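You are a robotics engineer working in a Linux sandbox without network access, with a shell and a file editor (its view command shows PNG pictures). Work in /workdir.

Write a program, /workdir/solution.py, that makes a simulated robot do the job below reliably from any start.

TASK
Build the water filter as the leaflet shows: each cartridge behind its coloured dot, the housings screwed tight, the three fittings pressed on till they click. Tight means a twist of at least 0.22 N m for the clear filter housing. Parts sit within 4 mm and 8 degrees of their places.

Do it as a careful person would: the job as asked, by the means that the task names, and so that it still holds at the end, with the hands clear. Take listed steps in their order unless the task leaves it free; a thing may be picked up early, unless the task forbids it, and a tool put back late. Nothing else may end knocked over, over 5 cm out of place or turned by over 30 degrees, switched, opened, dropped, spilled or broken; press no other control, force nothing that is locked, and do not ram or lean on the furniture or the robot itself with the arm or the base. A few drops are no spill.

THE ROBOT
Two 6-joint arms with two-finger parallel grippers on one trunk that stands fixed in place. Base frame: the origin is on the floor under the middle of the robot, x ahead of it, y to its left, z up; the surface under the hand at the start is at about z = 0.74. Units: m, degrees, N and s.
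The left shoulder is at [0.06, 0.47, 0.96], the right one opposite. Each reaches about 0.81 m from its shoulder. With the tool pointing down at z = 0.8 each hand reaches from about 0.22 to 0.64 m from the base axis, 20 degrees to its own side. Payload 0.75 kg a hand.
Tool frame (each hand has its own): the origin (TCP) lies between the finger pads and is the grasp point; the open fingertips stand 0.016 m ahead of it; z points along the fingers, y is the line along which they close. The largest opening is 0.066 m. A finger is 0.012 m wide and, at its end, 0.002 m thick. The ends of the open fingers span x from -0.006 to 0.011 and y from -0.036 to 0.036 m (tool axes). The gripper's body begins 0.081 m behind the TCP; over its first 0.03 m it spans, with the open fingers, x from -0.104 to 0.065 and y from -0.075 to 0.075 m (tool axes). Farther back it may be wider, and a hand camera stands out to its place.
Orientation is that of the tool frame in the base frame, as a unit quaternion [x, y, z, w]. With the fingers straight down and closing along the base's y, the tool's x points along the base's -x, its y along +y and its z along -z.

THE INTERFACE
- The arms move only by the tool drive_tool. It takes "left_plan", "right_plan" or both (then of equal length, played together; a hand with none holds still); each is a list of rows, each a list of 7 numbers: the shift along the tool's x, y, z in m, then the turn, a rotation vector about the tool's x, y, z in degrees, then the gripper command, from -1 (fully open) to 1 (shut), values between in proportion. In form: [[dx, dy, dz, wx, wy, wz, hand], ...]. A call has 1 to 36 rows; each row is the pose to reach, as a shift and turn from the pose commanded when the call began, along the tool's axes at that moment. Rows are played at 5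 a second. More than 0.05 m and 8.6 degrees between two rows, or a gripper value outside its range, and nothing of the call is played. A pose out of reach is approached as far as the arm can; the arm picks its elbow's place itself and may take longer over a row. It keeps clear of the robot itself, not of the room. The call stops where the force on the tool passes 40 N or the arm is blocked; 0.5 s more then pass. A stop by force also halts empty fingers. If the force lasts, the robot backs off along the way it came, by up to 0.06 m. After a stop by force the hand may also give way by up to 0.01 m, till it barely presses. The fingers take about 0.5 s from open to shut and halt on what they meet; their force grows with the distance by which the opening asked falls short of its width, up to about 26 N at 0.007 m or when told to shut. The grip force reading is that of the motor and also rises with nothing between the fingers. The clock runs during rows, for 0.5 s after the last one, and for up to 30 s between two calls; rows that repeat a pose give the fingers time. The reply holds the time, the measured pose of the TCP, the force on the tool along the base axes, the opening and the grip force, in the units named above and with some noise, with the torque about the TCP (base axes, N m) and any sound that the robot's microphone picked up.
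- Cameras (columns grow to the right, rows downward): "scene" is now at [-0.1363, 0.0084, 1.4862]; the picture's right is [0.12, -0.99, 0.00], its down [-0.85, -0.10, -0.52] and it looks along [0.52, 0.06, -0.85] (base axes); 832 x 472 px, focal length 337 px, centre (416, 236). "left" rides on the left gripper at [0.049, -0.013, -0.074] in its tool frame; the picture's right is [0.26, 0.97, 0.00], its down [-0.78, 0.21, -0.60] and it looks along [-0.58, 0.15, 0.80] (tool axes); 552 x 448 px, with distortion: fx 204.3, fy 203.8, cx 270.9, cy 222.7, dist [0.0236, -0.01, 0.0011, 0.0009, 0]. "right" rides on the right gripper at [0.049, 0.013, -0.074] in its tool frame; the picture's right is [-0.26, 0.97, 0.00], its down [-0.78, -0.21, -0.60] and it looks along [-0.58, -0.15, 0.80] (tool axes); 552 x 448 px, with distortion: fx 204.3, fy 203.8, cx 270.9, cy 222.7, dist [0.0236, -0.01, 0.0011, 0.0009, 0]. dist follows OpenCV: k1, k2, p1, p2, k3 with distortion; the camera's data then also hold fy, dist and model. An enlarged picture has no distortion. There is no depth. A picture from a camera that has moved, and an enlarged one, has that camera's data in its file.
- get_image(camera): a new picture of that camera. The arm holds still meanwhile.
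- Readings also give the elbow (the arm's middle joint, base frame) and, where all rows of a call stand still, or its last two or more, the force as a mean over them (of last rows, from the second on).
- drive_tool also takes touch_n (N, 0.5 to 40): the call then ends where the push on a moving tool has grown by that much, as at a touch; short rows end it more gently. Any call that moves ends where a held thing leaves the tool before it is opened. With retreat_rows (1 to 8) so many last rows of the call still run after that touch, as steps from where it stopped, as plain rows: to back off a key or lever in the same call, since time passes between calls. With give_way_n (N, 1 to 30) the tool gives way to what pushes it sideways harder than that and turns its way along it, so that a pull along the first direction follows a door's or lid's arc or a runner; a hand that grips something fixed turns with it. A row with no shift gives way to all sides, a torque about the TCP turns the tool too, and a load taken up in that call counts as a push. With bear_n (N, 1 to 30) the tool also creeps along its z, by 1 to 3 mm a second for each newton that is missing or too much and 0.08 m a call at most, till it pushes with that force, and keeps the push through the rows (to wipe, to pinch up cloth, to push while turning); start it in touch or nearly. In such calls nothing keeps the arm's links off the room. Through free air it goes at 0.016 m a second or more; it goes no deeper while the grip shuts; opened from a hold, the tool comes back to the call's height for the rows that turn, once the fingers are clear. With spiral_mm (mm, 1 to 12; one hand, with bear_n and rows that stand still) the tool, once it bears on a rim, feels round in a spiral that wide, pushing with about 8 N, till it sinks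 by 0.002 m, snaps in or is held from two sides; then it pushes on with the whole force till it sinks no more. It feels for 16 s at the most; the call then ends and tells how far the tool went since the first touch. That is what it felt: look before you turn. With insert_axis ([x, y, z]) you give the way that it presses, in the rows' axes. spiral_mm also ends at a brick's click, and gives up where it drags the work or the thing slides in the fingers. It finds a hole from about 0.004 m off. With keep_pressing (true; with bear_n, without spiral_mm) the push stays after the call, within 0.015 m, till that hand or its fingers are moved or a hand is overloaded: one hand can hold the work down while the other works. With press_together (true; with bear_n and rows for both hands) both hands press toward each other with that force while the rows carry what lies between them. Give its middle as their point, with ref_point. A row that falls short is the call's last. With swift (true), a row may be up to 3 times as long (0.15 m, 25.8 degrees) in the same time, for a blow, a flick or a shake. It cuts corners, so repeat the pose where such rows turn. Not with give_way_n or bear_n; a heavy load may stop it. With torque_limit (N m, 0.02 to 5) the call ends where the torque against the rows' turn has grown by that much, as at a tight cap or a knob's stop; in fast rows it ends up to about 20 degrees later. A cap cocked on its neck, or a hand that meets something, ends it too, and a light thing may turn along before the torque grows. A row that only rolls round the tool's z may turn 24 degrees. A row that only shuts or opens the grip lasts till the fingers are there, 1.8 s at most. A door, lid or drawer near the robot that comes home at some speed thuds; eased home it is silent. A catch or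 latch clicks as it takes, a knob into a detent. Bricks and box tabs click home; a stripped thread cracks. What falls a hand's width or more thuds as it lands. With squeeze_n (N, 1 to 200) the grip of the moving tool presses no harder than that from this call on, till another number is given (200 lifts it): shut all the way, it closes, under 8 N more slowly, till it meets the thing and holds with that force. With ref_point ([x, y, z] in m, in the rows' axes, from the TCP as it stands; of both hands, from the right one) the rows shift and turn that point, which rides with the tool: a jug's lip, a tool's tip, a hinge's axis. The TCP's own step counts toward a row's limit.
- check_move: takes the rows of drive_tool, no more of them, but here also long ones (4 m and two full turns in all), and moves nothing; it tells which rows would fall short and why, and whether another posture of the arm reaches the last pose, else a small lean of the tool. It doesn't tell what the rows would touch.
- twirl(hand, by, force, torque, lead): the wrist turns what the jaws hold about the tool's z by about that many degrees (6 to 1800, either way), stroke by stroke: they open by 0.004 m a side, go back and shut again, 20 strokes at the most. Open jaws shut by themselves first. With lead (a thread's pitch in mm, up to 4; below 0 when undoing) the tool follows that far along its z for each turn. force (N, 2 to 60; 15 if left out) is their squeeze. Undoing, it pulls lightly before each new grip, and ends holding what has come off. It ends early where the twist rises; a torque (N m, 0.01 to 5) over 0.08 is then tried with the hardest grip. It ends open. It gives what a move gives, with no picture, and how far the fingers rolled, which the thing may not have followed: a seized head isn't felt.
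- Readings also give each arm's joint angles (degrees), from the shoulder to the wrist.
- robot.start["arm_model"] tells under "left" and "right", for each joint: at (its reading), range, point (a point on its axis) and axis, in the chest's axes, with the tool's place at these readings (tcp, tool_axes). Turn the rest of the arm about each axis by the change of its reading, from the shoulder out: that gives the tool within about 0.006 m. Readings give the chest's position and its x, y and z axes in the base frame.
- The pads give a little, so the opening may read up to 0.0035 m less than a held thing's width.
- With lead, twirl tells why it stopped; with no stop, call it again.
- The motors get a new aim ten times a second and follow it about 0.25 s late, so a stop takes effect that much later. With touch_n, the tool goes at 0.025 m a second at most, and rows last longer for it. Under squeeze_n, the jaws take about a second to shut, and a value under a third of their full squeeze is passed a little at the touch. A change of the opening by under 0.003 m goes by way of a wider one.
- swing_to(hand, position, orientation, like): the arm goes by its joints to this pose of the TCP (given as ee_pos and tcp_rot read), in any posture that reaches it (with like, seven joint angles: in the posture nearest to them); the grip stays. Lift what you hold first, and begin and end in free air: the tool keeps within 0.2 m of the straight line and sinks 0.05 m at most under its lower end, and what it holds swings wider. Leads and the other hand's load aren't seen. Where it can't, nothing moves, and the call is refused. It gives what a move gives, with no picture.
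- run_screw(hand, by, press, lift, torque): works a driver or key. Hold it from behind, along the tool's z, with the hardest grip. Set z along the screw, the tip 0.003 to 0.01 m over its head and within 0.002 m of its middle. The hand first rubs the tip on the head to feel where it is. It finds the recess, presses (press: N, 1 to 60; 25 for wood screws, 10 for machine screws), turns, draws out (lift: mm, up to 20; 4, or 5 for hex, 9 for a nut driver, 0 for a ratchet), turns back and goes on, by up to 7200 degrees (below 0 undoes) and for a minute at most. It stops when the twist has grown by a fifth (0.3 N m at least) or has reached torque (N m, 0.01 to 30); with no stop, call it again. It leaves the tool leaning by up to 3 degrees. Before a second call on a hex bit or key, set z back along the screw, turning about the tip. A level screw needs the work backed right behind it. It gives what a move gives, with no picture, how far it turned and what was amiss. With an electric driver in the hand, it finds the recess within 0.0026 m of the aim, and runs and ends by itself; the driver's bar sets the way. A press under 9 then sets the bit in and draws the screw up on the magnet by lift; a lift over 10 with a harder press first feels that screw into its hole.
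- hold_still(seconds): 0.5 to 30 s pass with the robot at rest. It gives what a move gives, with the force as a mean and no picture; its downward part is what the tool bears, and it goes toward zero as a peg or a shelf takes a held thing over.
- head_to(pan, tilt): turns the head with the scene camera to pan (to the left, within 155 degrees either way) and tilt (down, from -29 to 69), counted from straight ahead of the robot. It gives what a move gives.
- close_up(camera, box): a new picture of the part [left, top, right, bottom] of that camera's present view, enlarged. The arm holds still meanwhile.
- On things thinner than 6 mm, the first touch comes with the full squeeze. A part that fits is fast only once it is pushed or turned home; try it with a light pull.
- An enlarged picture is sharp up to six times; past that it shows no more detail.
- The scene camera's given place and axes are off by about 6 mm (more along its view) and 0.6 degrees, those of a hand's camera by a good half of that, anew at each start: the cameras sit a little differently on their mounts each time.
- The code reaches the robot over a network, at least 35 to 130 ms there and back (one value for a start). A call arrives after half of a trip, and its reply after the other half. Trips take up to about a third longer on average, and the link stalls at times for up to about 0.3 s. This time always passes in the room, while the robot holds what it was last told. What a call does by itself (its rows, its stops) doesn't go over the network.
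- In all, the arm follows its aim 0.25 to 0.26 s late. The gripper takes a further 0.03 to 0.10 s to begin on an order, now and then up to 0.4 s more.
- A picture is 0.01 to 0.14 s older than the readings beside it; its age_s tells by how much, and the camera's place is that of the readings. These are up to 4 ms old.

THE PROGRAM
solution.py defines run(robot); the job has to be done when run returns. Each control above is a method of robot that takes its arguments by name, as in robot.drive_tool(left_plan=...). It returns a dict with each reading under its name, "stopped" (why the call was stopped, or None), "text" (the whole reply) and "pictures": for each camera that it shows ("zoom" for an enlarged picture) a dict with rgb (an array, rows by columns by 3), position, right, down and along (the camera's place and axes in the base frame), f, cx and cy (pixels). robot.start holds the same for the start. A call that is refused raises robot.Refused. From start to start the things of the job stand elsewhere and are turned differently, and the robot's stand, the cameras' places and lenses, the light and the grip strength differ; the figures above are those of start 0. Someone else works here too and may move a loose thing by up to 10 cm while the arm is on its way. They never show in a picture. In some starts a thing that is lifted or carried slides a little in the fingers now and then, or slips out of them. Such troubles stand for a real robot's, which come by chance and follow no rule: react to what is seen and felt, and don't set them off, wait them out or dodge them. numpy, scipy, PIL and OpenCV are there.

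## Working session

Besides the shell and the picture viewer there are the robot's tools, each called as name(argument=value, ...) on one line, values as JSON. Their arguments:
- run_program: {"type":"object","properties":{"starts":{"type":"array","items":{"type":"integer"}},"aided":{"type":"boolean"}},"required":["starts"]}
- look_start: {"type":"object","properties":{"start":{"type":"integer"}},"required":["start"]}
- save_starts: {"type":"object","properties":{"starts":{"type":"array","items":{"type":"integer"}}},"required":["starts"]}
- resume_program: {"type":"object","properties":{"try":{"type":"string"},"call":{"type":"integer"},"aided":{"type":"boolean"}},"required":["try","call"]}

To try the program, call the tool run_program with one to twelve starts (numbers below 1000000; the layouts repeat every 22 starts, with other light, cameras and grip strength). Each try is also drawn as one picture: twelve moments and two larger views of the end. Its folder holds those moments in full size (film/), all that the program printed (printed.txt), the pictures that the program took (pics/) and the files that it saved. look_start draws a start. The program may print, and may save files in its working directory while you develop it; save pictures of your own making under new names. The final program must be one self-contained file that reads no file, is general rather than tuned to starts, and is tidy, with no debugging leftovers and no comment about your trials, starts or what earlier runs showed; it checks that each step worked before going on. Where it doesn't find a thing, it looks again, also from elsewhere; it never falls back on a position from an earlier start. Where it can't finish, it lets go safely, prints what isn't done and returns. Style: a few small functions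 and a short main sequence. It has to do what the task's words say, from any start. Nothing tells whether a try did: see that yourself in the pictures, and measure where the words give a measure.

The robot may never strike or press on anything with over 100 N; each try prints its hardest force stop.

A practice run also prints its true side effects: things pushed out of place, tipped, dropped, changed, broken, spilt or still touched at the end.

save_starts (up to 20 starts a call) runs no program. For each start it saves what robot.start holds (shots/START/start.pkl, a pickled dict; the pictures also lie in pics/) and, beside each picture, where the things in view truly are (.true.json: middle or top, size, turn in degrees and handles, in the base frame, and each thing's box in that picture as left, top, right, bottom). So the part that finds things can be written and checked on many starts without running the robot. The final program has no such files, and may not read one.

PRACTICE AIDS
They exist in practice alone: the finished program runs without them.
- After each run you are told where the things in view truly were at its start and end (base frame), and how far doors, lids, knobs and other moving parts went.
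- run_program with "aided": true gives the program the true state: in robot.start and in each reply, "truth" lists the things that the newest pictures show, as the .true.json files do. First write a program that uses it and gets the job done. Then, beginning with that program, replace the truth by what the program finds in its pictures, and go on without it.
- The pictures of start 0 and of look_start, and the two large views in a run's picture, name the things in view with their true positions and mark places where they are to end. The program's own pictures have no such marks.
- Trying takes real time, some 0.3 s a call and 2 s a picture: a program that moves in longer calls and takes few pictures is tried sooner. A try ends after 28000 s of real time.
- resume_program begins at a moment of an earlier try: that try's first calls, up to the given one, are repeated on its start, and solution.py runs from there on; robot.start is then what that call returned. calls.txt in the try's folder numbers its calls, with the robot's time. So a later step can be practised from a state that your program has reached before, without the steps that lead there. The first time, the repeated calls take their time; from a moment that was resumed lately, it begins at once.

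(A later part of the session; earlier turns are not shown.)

```bash
cd /workdir && cat src/30_picture.py src/35_detect.py src/40_belief.py src/50_arm.py
```

```text
# ---------------------------------------------------------------- pictures

def camera_pose(data):
    axes = np.array([data["right"], data["down"], data["along"]]).T
    return frame(data["position"], Rotation.from_matrix(axes).as_rotvec())


class Picture:
    """An undistorted picture, its camera's pose, and a mask of the pixels that may be used."""

    def __init__(self, data, pose, white=None):
        self.rgb, self.pose, self.white = data["rgb"].astype(np.float32), pose, white
        self.tones = 110 * np.log(self.rgb + TOE)
        self.focal, self.centre = data["f"], np.array([data["cx"], data["cy"]])
        self.usable = np.zeros(self.rgb.shape[:2], np.uint8)
        self.usable[4:-4, 4:-4] = 1
        self.slopes = {}

    def project(self, points):
        local = apply(inv(self.pose), points)
        return local[..., :2] / np.maximum(local[..., 2:], 0.005) * self.focal + self.centre

    def hide(self, points):
        hull = cv2.convexHull(self.project(points).clip(-3000, 3000).astype(np.int32))
        cv2.fillConvexPoly(self.usable, hull, 0)

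    def colour_at(self, points):
        return np.median(sample(self.rgb, self.project(points)[None])[0], axis=0)

    def likeness(self, points, colour):
        """How like that colour the picture is at each point (hypotheses by points), from 0 to 1."""
        pixels = self.project(points)
        rgb = sample(self.rgb, pixels) / self.white + 0.01
        shares = rgb[..., ::2] / rgb.sum(-1, keepdims=True)
        off = ((shares - (colour.red, colour.blue)) ** 2).sum(-1) / colour.hue_spread ** 2
        return np.exp(-off / 2 - (np.log(rgb.mean(-1) / colour.light) / colour.light_spread) ** 2 / 2) * sample(self.usable, pixels)

    def normals(self, edges, pose):
        points = apply(pose, edges[:, :3])
        tangent, outward = [self.project(points + 1e-4 * edges[:, k:k + 3] @ pose[:3, :3].T) - self.project(points) for k in (3, 6)]
        normals = unit(tangent)[:, ::-1] * (1, -1)
        return normals * np.where((normals * outward).sum(1) < 0, -1, 1)[:, None]

    def slope(self, contrast, blur):
        """The gradient of the colour that marks this contrast, as the height of a step."""
        if (contrast, blur) not in self.slopes:
            grey = cv2.GaussianBlur(self.tones @ CONTRAST[contrast], (0, 0), blur)
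            both = np.dstack([cv2.Sobel(grey, -1, 1, 0), cv2.Sobel(grey, -1, 0, 1)])
            self.slopes[contrast, blur] = both * (-0.3 * blur) * self.usable[..., None]
        return self.slopes[contrast, blur]

    def agreement(self, pixels, normals, contrasts, blur):
        """How well the picture shows an edge at each pixel (hypotheses by points), from 0 to 1."""
        result = np.zeros(pixels.shape[:2], np.float32)
        normals = np.broadcast_to(normals, pixels.shape)
        for contrast in np.unique(contrasts):
            these = contrasts == contrast
            for channel in [contrast] if contrast != ANY else [LIGHT, PALE]:
                g, n = sample(self.slope(channel, blur), pixels[:, these]), normals[:, these]
                across = g[..., 0] * n[..., 0] + g[..., 1] * n[..., 1]
                across = (np.abs(across) if contrast == ANY else across) - np.abs(g[..., 0] * n[..., 1] - g[..., 1] * n[..., 0])
                result[:, these] = np.maximum(result[:, these], across / (np.abs(across) + FAINT))
        return result

    def nearest_edges(self, pixels, normals, contrasts, reach):
        """For each point the way along its normal to the likeliest edge, and that edge's strength."""
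        way = np.arange(-reach - 3, reach + 3.1, 0.5)
        lines = pixels[:, None] + way[:, None] * normals[:, None]
        colours = sum(sample(self.tones, lines + k * normals[:, None, ::-1] * (1, -1)) for k in (-2, 0, 2)) / 3
        change = -gaussian_filter1d(colours, 2.0, axis=1, order=1) * 6
        height = np.where(contrasts[:, None] == ANY, norm(change, axis=2) * 0.6,
                          np.einsum("nkc,nc->nk", change, CONTRAST[contrasts]))[:, 5:-5]
        peak = (height[:, 1:-1] >= height[:, :-2]) & (height[:, 1:-1] > height[:, 2:]) & (height[:, 1:-1] > 0)
        merit = peak * np.sqrt(height[:, 1:-1].clip(0)) * np.exp(-(way[6:-6] / reach) ** 2)
        best = merit.argmax(1)
        a, b, c = [height[np.arange(len(best)), best + k] for k in range(3)]
        found = merit.max(1) > 0
        return (way[6:-6][best] + 0.25 * (a - c) / np.minimum(a - 2 * b + c, -1e-6)) * found, found * b / (abs(b) + FAINT)


def sample(image, pixels):
    pixels = pixels.astype(np.float32)
    return np.concatenate([cv2.remap(image, part, None, cv2.INTER_LINEAR)
                           for part in np.array_split(pixels, len(pixels) // 30000 + 1)])


def linearise(picture, model, pose, spread):
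    """A model's usable edge points in the picture, and how they move with each unknown."""
    edges = model(apply(inv(pose), picture.pose[:3, 3]), pose)
    points = apply(pose, edges[:, :3])
    keep = sample(picture.usable, picture.project(points)[None])[0] > 0 if len(points) else []
    edges, points = edges[keep], points[keep]
    pixels = picture.project(points)
    shifts = (spread[:3].T[:, None] + np.cross(spread[3:].T[:, None], edges[:, :3])) @ pose[:3, :3].T
    return pixels, picture.normals(edges, pose), edges[:, 9].astype(int), (picture.project(points + 1e-3 * shifts) - pixels) * 1e3


def search(picture, pixels, normals, contrasts, motion):
    """A few likely values of the unknowns, found by trying many, from blurred to sharp."""
    random, size = np.random.default_rng(0), len(motion)
    stiffness = np.einsum("anc,bnc->ab", motion, motion) / len(pixels)
    trials = random.normal(size=(4000, size)) * 1.2
    widest = np.sqrt(np.linalg.eigvalsh(stiffness)[-1])
    for blur in [b for b in (8, 4, 2) if b < widest / 2.5] + [1.2]:
        step = cholesky(inv(stiffness / (1.2 * blur) ** 2 + 2 * np.eye(size)))
        for _ in range(2):
            places = pixels + np.tensordot(trials, motion, 1)
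            merit = picture.agreement(places, normals, contrasts, blur).mean(1) - 0.004 * (trials ** 2).sum(1)
            best, left = [], trials[np.argsort(-merit)[:400]]
            while len(left) and len(best) < 12:
                best.append(left[0])
                left = left[(((left - left[0]) @ stiffness) * (left - left[0])).sum(1) > (0.8 * blur) ** 2]
            trials = np.vstack([best, np.repeat(best, 60, 0) + random.normal(size=(60 * len(best), size)) @ step.T * 0.6])
    return best[:4]


def refine(picture, model, pose, spread, x, reaches=(5, 4, 3, 2, 2)):
    """The fit nearest to the unknowns x, by drawing the model's points to the picture's edges."""
    for reach in reaches:
        pixels, normals, contrasts, motion = linearise(picture, model, twisted(pose, spread @ x), spread)
        if len(pixels) < 15:
            return Fit(pose, x, np.eye(len(x)), 0.0, 0)
        offset, strength = picture.nearest_edges(pixels, normals, contrasts, reach)
        slope, step = np.einsum("knc,nc->nk", motion, normals), 0 * x
        leeway = np.hypot(reach / 3, FACETS * picture.focal / norm((pose - picture.pose)[:3, 3]))
        for _ in range(4):
            weight = strength / (1 + ((offset - slope @ step) / leeway) ** 2) ** 2
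            information = slope.T @ (slope * weight[:, None]) / EDGE_NOISE ** 2 + np.eye(len(x))
            step = np.linalg.solve(information, slope.T @ (weight * offset) / EDGE_NOISE ** 2 - x)
        x = x + step
    return Fit(twisted(pose, spread @ x), x, inv(information), weight.mean(), len(weight))


def fit(picture, model, pose, spread):
    """Fit an edge model whose pose may be off by twists of spread @ (unit normal unknowns)."""
    pixels, normals, contrasts, motion = linearise(picture, model, pose, spread)
    some = slice(None, None, len(pixels) // 250 + 1)
    guesses = search(picture, pixels[some], normals[some], contrasts[some], motion[:, some]) if len(pixels) >= 15 else []
    return max([refine(picture, model, pose, spread, x) for x in guesses or [np.zeros(spread.shape[1])]],
               key=lambda found: found.quality * min(found.count / max(len(pixels), 1), 1) - 0.004 * norm(found.unknowns) ** 2)


# ---------------------------------------------------------------- finding things on the table

def visible_edges(picture, shape, blockers):
    """The shape's edge model for this picture, less what upright cylinders hide."""
    def model(eye, pose):
        edges = shape.edges(eye, np.clip(5 * norm(eye) / picture.focal, 0.0007, 0.003))
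        return edges[~hidden_by(apply(pose, edges[:, :3]), picture.pose[:3, 3], blockers)]
    return model


def outline_merits(picture, edges, pose, spots):
    """How well each edge point shows with the pose shifted to each spot."""
    pixels = picture.project(apply(pose, edges[:, :3]) + (spots - pose[:3, 3])[:, None])
    return picture.agreement(pixels, picture.normals(edges, pose), edges[:, 9].astype(int), 1.5)


def likely_spots(picture, shape, spots, count, yaw=0.0):
    """The few spots where the shape's colour and the outline of its body show best."""
    if not len(spots):
        return []
    likeness = picture.likeness(spots[:, None] + shape.skin, shape.colour).mean(1)
    spots, merit = spots[likeness > 0.25], np.sqrt(likeness[likeness > 0.25])
    tiles = np.round(spots[:, :2] / 0.06) @ (1, 1000)
    for tile in np.unique(tiles):
        middle = frame(spots[tiles == tile].mean(0), UP * yaw)
        edges = shape.edges(apply(inv(middle), picture.pose[:3, 3]), 0.004)
        body = edges[norm(edges[:, :2], axis=1) < shape.radius + 0.001] if shape.tubes else edges
        merit[tiles == tile] *= outline_merits(picture, body, middle, spots[tiles == tile]).mean(1)
    return peaks(spots, merit, 0.012, count, 0.1)


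def aligned(picture, shape, spot, yaws):
    """The upright pose near a spot that explains the most edges in the picture."""
    near, merits = spot + np.mgrid[-4:5, -4:5, :1].reshape(3, -1).T * 0.001, []
    for yaw in yaws:
        pose = frame(spot, UP * yaw)
        eye = apply(inv(pose), picture.pose[:3, 3])
        edges = shape.edges(eye, 0.002)
        cells = picture.project(apply(pose, edges[:, :3])) / picture.focal * norm(eye) // 0.003
        distinct = np.unique(cells, axis=0, return_index=True)[1]
        merits.append((outline_merits(picture, edges[distinct], pose, near) - 0.2).sum(1))
    turn, shift = np.unravel_index(np.argmax(merits), np.shape(merits))
    return frame(near[shift], UP * yaws[turn])


def judge(picture, shape, pose, blockers):
    """How sure it is that the shape stands about there, and its best pose."""
    spread = np.diag(deviations(np.array([2, 2, 1]), np.array([0.7, 0.7, 4])))
    found = refine(picture, visible_edges(picture, shape, blockers), pose, spread, np.zeros(6), (4, 3, 2.5))
    skin = apply(found.pose, shape.skin)
    seen = ~hidden_by(skin, picture.pose[:3, 3], blockers)
    likeness = picture.likeness(skin[None], shape.colour)[0] @ seen / max(seen.sum(), 0.6 * len(skin))
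    return found.quality * np.sqrt(likeness), frame((*found.pose[:2, 3], TABLE), UP * yaw_of(found.pose))


# ---------------------------------------------------------------- what is known, and how well

class Belief:
    """A Kalman filter over all that is uncertain; each arm, camera and thing owns a block of it."""

    def __init__(self):
        self.mean, self.covariance = np.zeros(0), np.zeros((0, 0))

    def add(self, spread):
        self.mean = np.r_[self.mean, 0 * spread]
        self.covariance = block_diag(self.covariance, np.diag(spread ** 2))
        return slice(len(self.mean) - len(spread), len(self.mean))

    def loosen(self, block, covariance, keep=1.0):
        self.mean[block] *= keep
        self.covariance[block] *= keep
        self.covariance[:, block] *= keep
        self.covariance[block, block] += covariance

    def slope(self, pose_of):
        pose = pose_of(self.mean)
        return np.array([difference(pose_of(self.mean + step), pose) for step in np.eye(len(self.mean)) * 1e-5]).T * 1e5

    def replace(self, block, pose_of):
        """Let the block stand for the error of that pose from now on."""
        change = np.eye(len(self.mean))
        change[block] = self.slope(pose_of)
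        self.covariance = change @ self.covariance @ change.T
        self.mean[block] = 0

    def spread(self, pose_of, noise):
        """The spread of a pose, and how unit normal unknowns of that spread bear on the belief."""
        slope = self.slope(pose_of)
        spread = cholesky(slope @ self.covariance @ slope.T + np.diag(noise ** 2))
        return spread, self.covariance @ slope.T @ inv(spread).T

    def learn(self, gain, found):
        self.mean += gain @ found.unknowns
        self.covariance -= gain @ (np.eye(6) - found.covariance) @ gain.T


class Thing:
    """A thing with an uncertain pose, either in the room or on its carrier (a hand, the base)."""

    def __init__(self, belief, shape):
        self.belief, self.shape, self.block = belief, shape, belief.add(np.zeros(6))
        self.carrier, self.anchor, self.seated, self.sureness = None, None, False, SURE

    def local(self, x=None):
        return twisted(self.anchor, (self.belief.mean if x is None else x)[self.block])

    def pose(self, x=None):
        return self.carrier.pose(x) @ self.local(x) if self.carrier else self.local(x)

    def foot(self):
        """Where its foot would be if it stood upright about its grip."""
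        return apply(self.pose(), UP * self.shape.grip_height) - UP * self.shape.grip_height

    def forget(self):
        self.carrier, self.anchor = None, None

    def put(self, anchor, spread, carrier=None):
        self.carrier, self.anchor = carrier, anchor
        self.belief.loosen(self.block, np.diag(spread ** 2), keep=0)

    def loosen(self, spread):
        self.belief.loosen(self.block, np.diag(spread ** 2))

    def hand_to(self, carrier):
        def relative(x):
            return inv(carrier.pose(x)) @ self.pose(x) if carrier else self.pose(x)
        anchor = relative(self.belief.mean)
        self.belief.replace(self.block, relative)
        self.carrier, self.anchor = carrier, anchor


class Camera:
    """A camera that sits a little off its given place, on the head or on a hand."""

    def __init__(self, robot, belief, name, mount_error, arm=None):
        self.robot, self.belief, self.name, self.arm = robot, belief, name, arm
        self.block = belief.add(mount_error)
        self.white = np.full(3, 180, np.float32)
        self.mount(robot.start)

    def mount(self, reply):
        self.lens = reply["pictures"][self.name]
        self.given = (inv(self.arm.reading) if self.arm else np.eye(4)) @ camera_pose(self.lens)

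    def pose(self, x=None):
        own = twisted(self.given, (self.belief.mean if x is None else x)[self.block])
        return self.arm.pose(x) @ own if self.arm else own

    def picture(self, points, fingers=False):
        """An enlarged picture that shows as much of these points as the camera sees."""
        size = np.array(self.lens["rgb"].shape[1::-1])
        points = np.vstack([points + shift for shift in np.r_[np.eye(3), -np.eye(3)] * 0.012])
        pixels = Picture(self.lens, self.pose()).project(points).clip(0, size)
        extent = size * np.clip((np.ptp(pixels, axis=0) / size).max(), 0.17, 1)
        corner = ((pixels.min(0) + pixels.max(0) - extent) / 2).clip(0, size - extent)
        reply = self.robot.close_up(camera=self.name, box=[int(v) for v in (*corner, *(corner + extent))])
        picture = Picture(reply["pictures"]["zoom"], self.pose(), self.white)
        for side in (1, -1) if self.arm and not fingers else ():
            picture.hide(apply(self.arm.pose(), (FINGER_HULL + (0, self.arm.width / 2, 0)) * (1, side, 1)))
        return picture

# ---------------------------------------------------------------- arms

UPPER_ARM, FOREARM, HAND = 0.3059, 0.3, 0.2
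ELBOW_CRANK = radians([0, -11.31, 11.31, 0, 0, 0])
JOINTS = [0, 1, 3, 4, 5, 6]
OPEN = 0.066
STICKING = 0.016
MOST_LEAD = np.array([[0.025], [0.1]])
FLEX = deviations(1.3, 0.4)


class Setback(Exception):
    """A step did not work; it may after a new look."""


class Arm:
    """An arm whose readings are off by joint offsets and flex, and whose joints stick."""

    def __init__(self, robot, belief, side):
        self.robot, self.belief, self.side = robot, belief, side
        model = robot.start["arm_model"][side]
        self.shoulder = np.add(model["point"][1], robot.start["chest position"])
        self.mirror = np.where([1, 0, 0, 1, 0, 1], -np.sign(self.shoulder[1]), 1)
        self.limits = np.sort((radians(model["range"])[JOINTS].T - ELBOW_CRANK) * self.mirror, axis=0)
        self.limits += radians([[3, 3, 30, 4, 4, 4], [-3, -2, -8, -4, -4, -4]])
        self.offsets = belief.add(np.r_[radians([1.5, 1.5, 1.5, 2, 2, 3.5]), 0.002, 0.002, 0.002])
        self.flex = belief.add(FLEX)
        self.reading, self.opening, self.lead = None, OPEN, np.zeros((2, 3))
        self.read(robot.start)
        self.command = self.reading
        self.camera = Camera(robot, belief, side, deviations(np.array([3.5, 3.5, 6]), 0.4), self)

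    def forward(self, angles):
        azimuth, lean, elbow, *wrist = angles
        T = frame(self.shoulder, UP * azimuth) @ frame(rotvec=(0, lean, 0)) @ frame(UP * UPPER_ARM, (0, elbow, 0))
        return T @ frame(UP * FOREARM, UP * wrist[0]) @ frame(rotvec=(0, wrist[1], 0)) @ frame(UP * HAND, UP * wrist[2])

    def inverse(self, poses, roll=0.0):
        """Joint angles for the poses, stretched out where too far, with the forearm's roll near roll."""
        poses = np.array(poses)
        wrist = poses[:, :3, 3] - HAND * poses[:, :3, 2] - self.shoulder
        span = norm(wrist, axis=1)
        azimuth = np.arctan2(wrist[:, 1], wrist[:, 0])
        elbow = np.arccos(((span ** 2 - UPPER_ARM ** 2 - FOREARM ** 2) / (2 * UPPER_ARM * FOREARM)).clip(-1, 0.98))
        lean = np.arccos(wrist[:, 2] / span) - np.arctan2(FOREARM * np.sin(elbow), UPPER_ARM + FOREARM * np.cos(elbow))
        R = Rotation.from_euler("ZY", np.c_[azimuth, lean + elbow]).inv().as_matrix() @ poses[:, :3, :3]
        flip = np.where(R[:, 0, 2] * np.cos(roll) + R[:, 1, 2] * np.sin(roll) < 0, -1, 1)
        return np.c_[azimuth, lean, elbow, np.arctan2(flip * R[:, 1, 2], flip * R[:, 0, 2]),
                     flip * np.arccos(R[:, 2, 2].clip(-1, 1)), np.arctan2(flip * R[:, 2, 1], -flip * R[:, 2, 0])]

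    def pose(self, x=None):
        """Where the tool truly is."""
        x = self.belief.mean if x is None else x
        return frame(x[self.offsets][6:]) @ twisted(self.forward(self.angles + x[self.offsets][:6]), x[self.flex])

    def angles_for(self, poses, roll=0.0):
        """What the joints read when the tool is truly at these poses."""
        x = self.belief.mean
        return self.inverse(frame(-x[self.offsets][6:]) @ np.array(poses) @ inv(twisted(np.eye(4), x[self.flex])),
                            roll) - x[self.offsets][:6]

    def read(self, reply):
        before, self.reply = self.reading, reply
        self.reading = frame(reply[self.side + "_ee_pos"], Rotation.from_quat(reply[self.side + "_tcp_rot"]).as_rotvec())
        self.angles = self.inverse([self.reading], radians(reply[self.side + "_joint angles"][4]) * self.mirror[3])[0]
        self.width, self.force = reply[self.side + "_gripper_width"], np.array(reply[self.side + "_force"])
        if before is not None:
            keep = np.exp(-norm(difference(self.reading, before) * [4, 4, 4, 1, 1, 1]))
            self.belief.loosen(self.flex, np.diag(FLEX ** 2) * (1 - keep ** 2), keep)

    def order(self, control, **arguments):
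        try:
            self.read(getattr(self.robot, control)(**arguments))
        except self.robot.Refused as refusal:
            raise Setback(str(refusal))

    def drive(self, commands, **options):
        """Play commanded poses; tells why it stopped, if it did."""
        for first in range(0, len(commands), 36):
            twists = [difference(pose, self.command) for pose in commands[first:first + 36]]
            rows = [[*t[:3].tolist(), *np.degrees(t[3:]).tolist(), 1 - 2 * self.opening / OPEN] for t in twists]
            self.order("drive_tool", **{self.side + "_plan": rows}, **options)
            if self.reply["stopped"] or "bear_n" in options:
                self.command = self.reading
                return self.reply["stopped"]
            if "out of reach" in self.reply["text"]:
                self.command = self.aim(self.pose())
                return None
            self.command = twisted(self.command, twists[-1])

    def aim(self, pose):
        """The command that brings the tool to a true pose from above."""
        reading = self.forward(self.angles_for([pose], self.angles[3])[0])
        return twisted(reading, (self.lead @ reading[:3, :3]).ravel())

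    def lag(self):
        """The shift and turn by which the tool trails its command, in the room's axes."""
        return difference(self.command, self.reading).reshape(2, 3) @ self.reading[:3, :3].T

    def follow(self, poses, step=0.025, **options):
        stops = [self.command] + [self.aim(pose) for pose in poses]
        return self.drive([T for a, b in zip(stops, stops[1:]) for T in line(a, b, step)], **options)

    def lift(self, height, step=0.025):
        self.follow([raised(self.pose(), height + STICKING)], step)

    def lower(self, pose, point=PINCH, tolerance=0.015):
        """Come down on a pose, where the joints' friction acts alike each time, till the point is over its place."""
        for attempt in range(7):
            rise = max(STICKING + 0.008 - (self.pose() - pose)[2, 3] * 2.5, 0)
            if self.follow([raised(pose, rise), pose] if rise > 0.003 else [pose], 0.012):
                raise Setback("the hand met something on its way down")
            self.lead = (self.lead + (self.lag() - self.lead) * (0.5 if attempt else 0.8)).clip(-MOST_LEAD, MOST_LEAD)
            miss = norm((apply(self.pose(), point) - apply(pose, point)) * (1, 1, 0.3))
            if miss < tolerance * (1 + 0.1 * attempt):
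                return
        if miss > tolerance + 0.004:
            raise Setback("the hand does not get where it should")

    def bear(self, force, rows=6, **options):
        """Creep straight down till the tool pushes with that force; tells whether something clicked."""
        self.drive([self.command] * rows, bear_n=force, insert_axis=(-UP @ self.pose()[:3, :3]).tolist(), **options)
        return "snap" in self.reply["text"] or "click" in self.reply["text"]

    def swing(self, angles):
        pose = self.forward(angles)
        like = np.insert(np.degrees(angles * self.mirror + ELBOW_CRANK), 2, 0)
        self.order("swing_to", hand=self.side, position=pose[:3, 3].tolist(), like=like.tolist(),
                   orientation=Rotation.from_matrix(pose[:3, :3]).as_quat().tolist())
        self.command = self.reading if self.reply["stopped"] else pose
        if self.reply["stopped"]:
            raise Setback(self.reply["stopped"])

    def grip(self, opening, **options):
        self.opening = float(np.clip(opening, 0, OPEN))
        self.drive([self.command], **options)
```

```bash
cd /workdir && cat src/60_plan.py src/70_bench.py src/75_survey.py
```

```text
# ---------------------------------------------------------------- planning

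CRUISE = TABLE + 0.2
TRUNK_FRONT = 0.585
OTHER_KIT = -0.37
TILTS, AZIMUTHS = radians(np.arange(0, 61, 5)), radians(np.arange(0, 360, 10))
Grasp = namedtuple("Grasp", "arm tilt azimuth turn")
Move = namedtuple("Move", "cost grasp part seat")
Seat = namedtuple("Seat", "shape host at yaw entry clearance force")


def hand_points(opening):
    """Points on the hand's surface, but for the very fingertips."""
    finger = np.array([(x, y, z) for z in np.arange(-0.07, 0.01, 0.013) for y in (0.003, min(0.04, 0.01 - 0.55 * z))
                       for x in (0.011 - 0.22 * z, 0.002, -0.007 + 0.37 * z)]) + (0, opening / 2, 0)
    boxes = [np.array(np.meshgrid(*[np.linspace(a, b, int((b - a) / 0.024) + 2) for a, b in box.reshape(3, 2)])).reshape(3, -1).T
             for box in HAND_BOXES]
    return np.vstack([finger, finger * (1, -1, 1), *boxes])


def gap_to_cylinders(points, cylinders):
    x, y, z = np.moveaxis(points, -1, 0).astype(np.float32, order="C")
    gap = np.ones_like(x)
    for u, v, radius, bottom, top in np.float32(cylinders):
        gap = np.minimum(gap, np.maximum(np.sqrt((x - u) ** 2 + (y - v) ** 2) - radius, np.maximum(z - top, bottom - z)))
    return gap


def gap_to_fixtures(points, bench, base):
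    """The gap to the table, the slab, the two leaflets and the other kit."""
    x, y, z = np.moveaxis(apply(inv(bench), points), -1, 0)
    leaflets = np.max([0.08 + 0.3 * z - x, z - 0.3, np.minimum(abs(y) - 0.2, y + 0.41)], axis=0)
    slab = (abs(apply(inv(base), points)) - SLAB).max(-1)
    return np.min([leaflets, np.maximum(y - OTHER_KIT, z - 0.03), slab + 0.008, z + 0.008], axis=0)


def crowding(gap):
    return np.where(gap < 0.004, np.inf, (np.maximum(0.025 - gap, 0) / 0.01) ** 2)


def grasp_poses(foot, shape, azimuths=AZIMUTHS, tilts=TILTS):
    """The tool's poses, by tilt and azimuth, that pinch a part whose foot is there."""
    poses = []
    for tilt in tilts:
        tip = (FINGER[0] - PINCH) @ (np.sin(tilt), 0, np.cos(tilt))
        point = foot + UP * max(shape.grip_height, tip - 0.001)
        poses.append([tool_pose(point, azimuth, tilt) @ frame(-PINCH) for azimuth in azimuths])
    return np.array(poses)


def carried(poses, points):
    return points @ poses[..., :3, :3].swapaxes(-1, -2) + poses[..., None, :3, 3]


def opening_for(shape):
    return min(OPEN, shape.grip_width + 0.022)


def strain(arm, poses, lift, cruise):
    """The cost of working between these poses and lift above them, and of getting there; endless where the arm cannot."""
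    low = angles = arm.angles_for(poses)
    cost = (radians(35) / low[:, 2]) ** 3 + (low[:, 2] / radians(130)) ** 8
    for height in sorted([0, lift, cruise / 2, cruise]):
        angles = arm.angles_for(raised(poses, height), angles[:, 3])
        margin = np.minimum(angles - arm.limits[0], arm.limits[1] - angles) + np.eye(6)[2] * (height > lift)
        margin, bend = margin.min(1), angles[:, 4] * np.sign(low[:, 4])
        cost += np.where((margin < 0) | (bend < radians(10)), np.inf, np.exp(-margin / 0.12) + np.exp(1 - bend / 0.25)) / 2
    wrist = raised(poses, cruise)[:, :3] @ (0, 0, -HAND, 1)
    cost += np.where(norm(wrist - arm.shoulder, axis=1) > 0.63, np.inf, 0)
    cost += crowding(poses[:, :3] @ (0, 0, -0.07, 1) @ (1, 0, 0.4) - TRUNK_FRONT)
    return cost + 0.7 * (low[:, 3] ** 2 + (low[:, 5] / 1.5) ** 2) * (1 - 0.7 * (low[:, 4] > 0.9))


def own_costs(shape):
    """The cost of each tilt and azimuth against the part's own nozzle or neck."""
    points = carried(grasp_poses(np.zeros(3), shape), hand_points(shape.grip_width))
    jutting = [s for s in shape.solids[1:] if s[0] > 0.001]
    return crowding(gap_to_cylinders(points, jutting).min(-1) + 0.004) + TILTS[:, None] / 0.3


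def steps_of(angle):
    return int(round(angle / AZIMUTHS[1])) % len(AZIMUTHS)


def carry_costs(source, own, yaw, target):
    """The cost of a carry between two stations, by arm, tilt, azimuth and the part's turn."""
    count = np.arange(len(AZIMUTHS))
    return (source + np.roll(own, steps_of(yaw), 1))[..., None] + target[:, :, (count[:, None] + count) % len(count)]


def cheapest(costs, arms, turn=None):
    """The least of such costs and its grasp, for any turn or for the one given."""
    costs = costs if turn is None else costs[..., [steps_of(turn)]]
    arm, tilt, azimuth, steps = np.unravel_index(costs.argmin(), costs.shape)
    return costs.min(), Grasp(arms[arm], TILTS[tilt], AZIMUTHS[azimuth], AZIMUTHS[steps] if turn is None else turn)


# ---------------------------------------------------------------- the bench

UPRIGHT = np.array([1, 1, 0, 0, 0, 1])
ANYWHERE, THIS_KIT, WELL_WITHIN = np.array([[(-0.29, 0.27), (-0.46, 0.37)], [(-0.25, 0.19), (-0.35, 0.335)],
                                            [(-0.19, 0.06), (-0.32, 0.26)]])
FIXED_YAW = np.array([1, 1, 1, 1, 1, 0])


class Bench:
    """The robot and all that it knows of the things before it."""

    def __init__(self, robot):
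        self.robot, self.belief = robot, Belief()
        self.arms = [Arm(robot, self.belief, side) for side in ("left", "right")]
        self.head = Camera(robot, self.belief, "scene", deviations(np.array([5, 5, 9]), 0.6))
        self.base = Thing(self.belief, BASE)
        self.parts = [Thing(self.belief, shape) for shape in [RING, CAP, HOUSING] * 3 + CARTRIDGES + [ELBOW, KNOB, SPOUT]]
        self.origin, self.dots = None, np.zeros((3, 3))

    def held(self, arm):
        return [part for part in self.parts if part.carrier is arm]

    def known(self):
        return [thing for thing in [self.base] + self.parts if thing.anchor is not None]

    def loose(self):
        return [part for part in self.parts if part.anchor is not None and not part.carrier]

    def missing(self, shape):
        return [part for part in self.parts if part.shape is shape and part.anchor is None]

    def cylinders(self, without=()):
        return np.vstack([thing.shape.cylinders(thing.pose()) for thing in self.known() if thing not in without] + [np.zeros((0, 5))])

    def blockers(self, thing):
        """The cylinders that may hide a thing."""
        return self.cylinders([thing] + [part for part in self.parts if part.shape is RING]) + (0, 0, 0.001, 0.001, 0)

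    def gap(self, points, without=()):
        gap = gap_to_cylinders(points, self.cylinders(without))
        return gap if self.origin is None else np.minimum(gap, gap_to_fixtures(points, self.origin, self.base.pose()))

    def spots(self, step, room, area=ANYWHERE, without=()):
        """Places on the table with that much room around them."""
        spots = apply(self.origin, np.mgrid[slice(*area[0], step), slice(*area[1], step), :1].reshape(3, -1).T)
        fixtures = gap_to_fixtures(spots + UP * 0.1, self.origin, raised(self.base.pose(), 0.1)) - 0.008
        return spots[np.minimum(gap_to_cylinders(spots, self.cylinders(without)), fixtures) > room]

    def look(self, camera, thing, picture=None):
        """Fit the thing in a picture and learn from it; tells whether it was there."""
        picture = picture or camera.picture(apply(thing.pose(), thing.shape.hull))
        picture.pose = camera.pose()
        return self.observe(camera, picture, thing, visible_edges(picture, thing.shape, self.blockers(thing)))

    def observe(self, camera, picture, body, model):
        spread, gain = self.belief.spread(lambda x: picture.pose @ inv(camera.pose(x)) @ body.pose(x), deviations(0.25, 0.12))
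        found = fit(picture, model, body.pose(), spread)
        if found.quality > SEEN:
            self.belief.learn(gain, found)
        return found.quality > SEEN

    def look_for(self, camera, thing, *spreads):
        """Look at a thing that may have moved by one of these spreads, the least that explains the picture."""
        margin = np.r_[np.eye(3), -np.eye(3)][:, None] * spreads[-1][:3]
        picture = camera.picture((apply(thing.pose(), thing.shape.hull) + margin).reshape(-1, 3))
        for spread in spreads:
            thing.loosen(spread)
            if self.look(camera, thing, picture):
                return True
        return False

    def station_costs(self, part, foot, lift):
        """The cost, by arm, tilt and azimuth, of gripping the part with its foot there."""
        poses = grasp_poses(foot, part.shape).reshape(-1, 4, 4)
        costs = np.array([strain(arm, poses, lift, CRUISE - foot[2]) for arm in self.arms])
        able = np.isfinite(costs).any(0)
        costs[:, able] += crowding(self.gap(carried(poses[able], hand_points(opening_for(part.shape))), [part]).min(1))
        return costs.reshape(2, len(TILTS), -1)

    def travel(self, arm, pose):
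        """Go up, across by the joints at a safe height, and down to the pose."""
        held = self.held(arm)
        points = np.vstack([hand_points(arm.width), FINGER] + [apply(part.local(), part.shape.hull) for part in held])
        ends = [raised(T, max(CRUISE - apply(T, points)[:, 2].min(), 0)) for T in (arm.pose(), pose)]
        arm.follow([raised(ends[0], STICKING)])
        roll = arm.angles_for([pose])[0, 3]
        for back in np.arange(0, 0.2, 0.04):
            stops = [arm.angles_for([frame((-k, 0, 0.7 * k)) @ T], roll)[0].clip(*arm.limits)
                     for T, k, roll in ((ends[0], back, arm.angles[3]), (ends[1], back, roll), (ends[1], 0, roll))]
            path = np.array([arm.forward(angles) for angles in np.linspace(stops[0], stops[1], 12)])
            if self.gap(carried(path, points), held).min() > 0.02:
                break
        for angles in stops if back else stops[2:]:
            arm.swing(angles)
        arm.lead = arm.lag()
        arm.lower(pose)

    def park(self, arms=None):
        for arm in arms or self.arms:
            pose = tool_pose(arm.shoulder + (0.2, 0, 0.1), 0, 0)
            if norm(difference(arm.pose(), pose)) > 0.15:
                self.travel(arm, pose)


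# ---------------------------------------------------------------- looking about

HAND_VIEWS = [(-0.1, 0.1, 50), (0.0, 0.33, -90), (-0.2, 0.25, 0), (-0.15, 0.08, -20)]


def find_base(bench):
    head, base = bench.head, bench.base
    spots = np.mgrid[0.3:0.8:0.004, -0.35:0.35:0.004, TABLE:1].reshape(3, -1).T
    for pan in (0, 15, -15):
        bench.robot.head_to(pan=pan, tilt=45)
        head.mount(bench.robot.get_image(camera="scene"))
        picture = head.picture(spots)
        for yaw in radians([0, 6, -6, 12, -12]):
            for spot in likely_spots(picture, BASE, spots, 2, yaw):
                base.put(frame(spot, UP * yaw), deviations(15, 3) * UPRIGHT)
                if read_base(bench, head):
                    bench.origin = base.pose()
                    return
    raise Setback("the filter base is not to be seen")


def read_base(bench, camera):
    """Look at the base, take the camera's white from it, and read its dots."""
    picture = camera.picture(apply(bench.base.pose(), BASE.hull))
    if not bench.look(camera, bench.base, picture):
        return False
    picture.pose = camera.pose()
    picture.white = camera.white = picture.colour_at(apply(bench.base.pose(), BASE.skin))
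    dots = apply(bench.base.pose(), DOTS)
    seen = ~hidden_by(dots[:, 1], picture.pose[:3, 3], bench.blockers(bench.base))
    bench.dots += np.array([picture.likeness(dots, colour).mean(1) * seen for colour in DOT_COLOURS]).T
    return True


def cartridge_order(bench):
    """The cartridge for each boss, by the dots."""
    orders = sorted(permutations(range(3)), key=lambda order: -bench.dots[range(3), order].sum())
    if bench.dots[range(3), orders[0]].sum() - bench.dots[range(3), orders[1]].sum() < 0.3:
        raise Setback("the coloured dots cannot be read")
    return [CARTRIDGES[k] for k in orders[0]]


def calibrate(bench, arm):
    """Learn where the hand's camera and joints truly are, from the fingers and from the base."""
    side = np.sign(arm.shoulder[1])
    for first, shift, turn, tilt in ((True, (-0.1, 0.08, 0.23), 0, 15), (False, (-0.06, 0.04, 0.22), 30, 30)):
        place = bench.base.pose()[:3, 3] + np.multiply(shift, (1, side, 1))
        bearing = np.arctan2(*(place - arm.shoulder)[1::-1])
        bench.travel(arm, tool_pose(place, bearing + radians(turn) * side, radians(tilt)))
        for opening in (0.025, OPEN) if first else ():
            arm.grip(opening)
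            arm.grip(opening)
            edges = finger_edges(arm.width)
            bench.observe(arm.camera, arm.camera.picture(apply(arm.pose(), edges[:, :3]), True), arm, lambda *_: edges)
        read_base(bench, arm.camera)
    bench.park()


def survey(bench, camera):
    """Check the loose parts' places on the table, and look for those that are missing, in this kit's area first."""
    table = bench.spots(0.05, 0)
    picture = camera.picture(np.vstack([table, table + 0.1 * UP]))
    eye = picture.pose[:3, 3]
    for part in [] if camera.arm else bench.loose():
        if not hidden_by(apply(part.pose(), part.shape.skin), eye, bench.blockers(part)).any():
            pose = aligned(picture, part.shape, part.foot(), [yaw_of(part.pose())])
            if judge(picture, part.shape, pose, bench.blockers(part))[0] < 0.8 * part.sureness:
                part.forget()
    for (area, least), shape in product([(THIS_KIT, SURE), (ANYWHERE, 1.2 * SURE)], EASIEST_FIRST):
        if bench.missing(shape):
            spots = bench.spots(0.003, shape.radius - 0.004, area)
            in_view = ~hidden_by(spots + shape.skin[-1, 2] * UP, eye, bench.blockers(None)) | (shape is RING)
            identify(bench, camera, picture, shape, spots[in_view], least)


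def identify(bench, camera, overview, shape, spots, least):
    """Put missing parts of this shape at the spots where the overview, and then a closer look, surely show them."""
    yaws = radians(np.arange(0, 360, 5)) if shape.tubes else [0]

    def judged(picture, spot):
        return judge(picture, shape, aligned(picture, shape, spot, yaws), bench.blockers(None))

    hints = [judged(overview, spot) for spot in likely_spots(overview, shape, spots, len(bench.missing(shape)) + 3)]
    for hint, pose in sorted(hints, key=lambda pair: -pair[0]):
        spot, missing = pose[:3, 3], bench.missing(shape)
        if missing and hint > 0.7 * least and gap_to_cylinders(spot, bench.cylinders()) > shape.radius - 0.005:
            sureness, pose = judged(camera.picture(np.vstack([apply(frame(spot, UP * yaw), shape.hull) for yaw in yaws])), spot)
            if sureness > least:
                missing[0].put(pose, deviations(4, 6 * bool(shape.tubes)) * UPRIGHT)
                missing[0].sureness = hint


def find(bench, shape):
    """The loose parts of this shape, looked for from the head and, if need be, from the hands."""
    def found():
        return [part for part in bench.known() if part.shape is shape and not part.seated]

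    def complete():
        return found() and all(part.anchor is not None for part in bench.parts if part.shape.height > 0.05)

    bench.park()
    survey(bench, bench.head)
    for arm in bench.arms:
        side = np.sign(arm.shoulder[1])
        for x, y, azimuth in HAND_VIEWS:
            if not complete():
                bench.travel(arm, tool_pose(apply(bench.origin, (x, y * side, 0.26)), radians(azimuth) * side, 0))
                bench.look(arm.camera, bench.base)
                survey(bench, arm.camera)
        bench.park()
    if not found():
        raise Setback(f"no {shape.name} is to be seen")
    return found()
```

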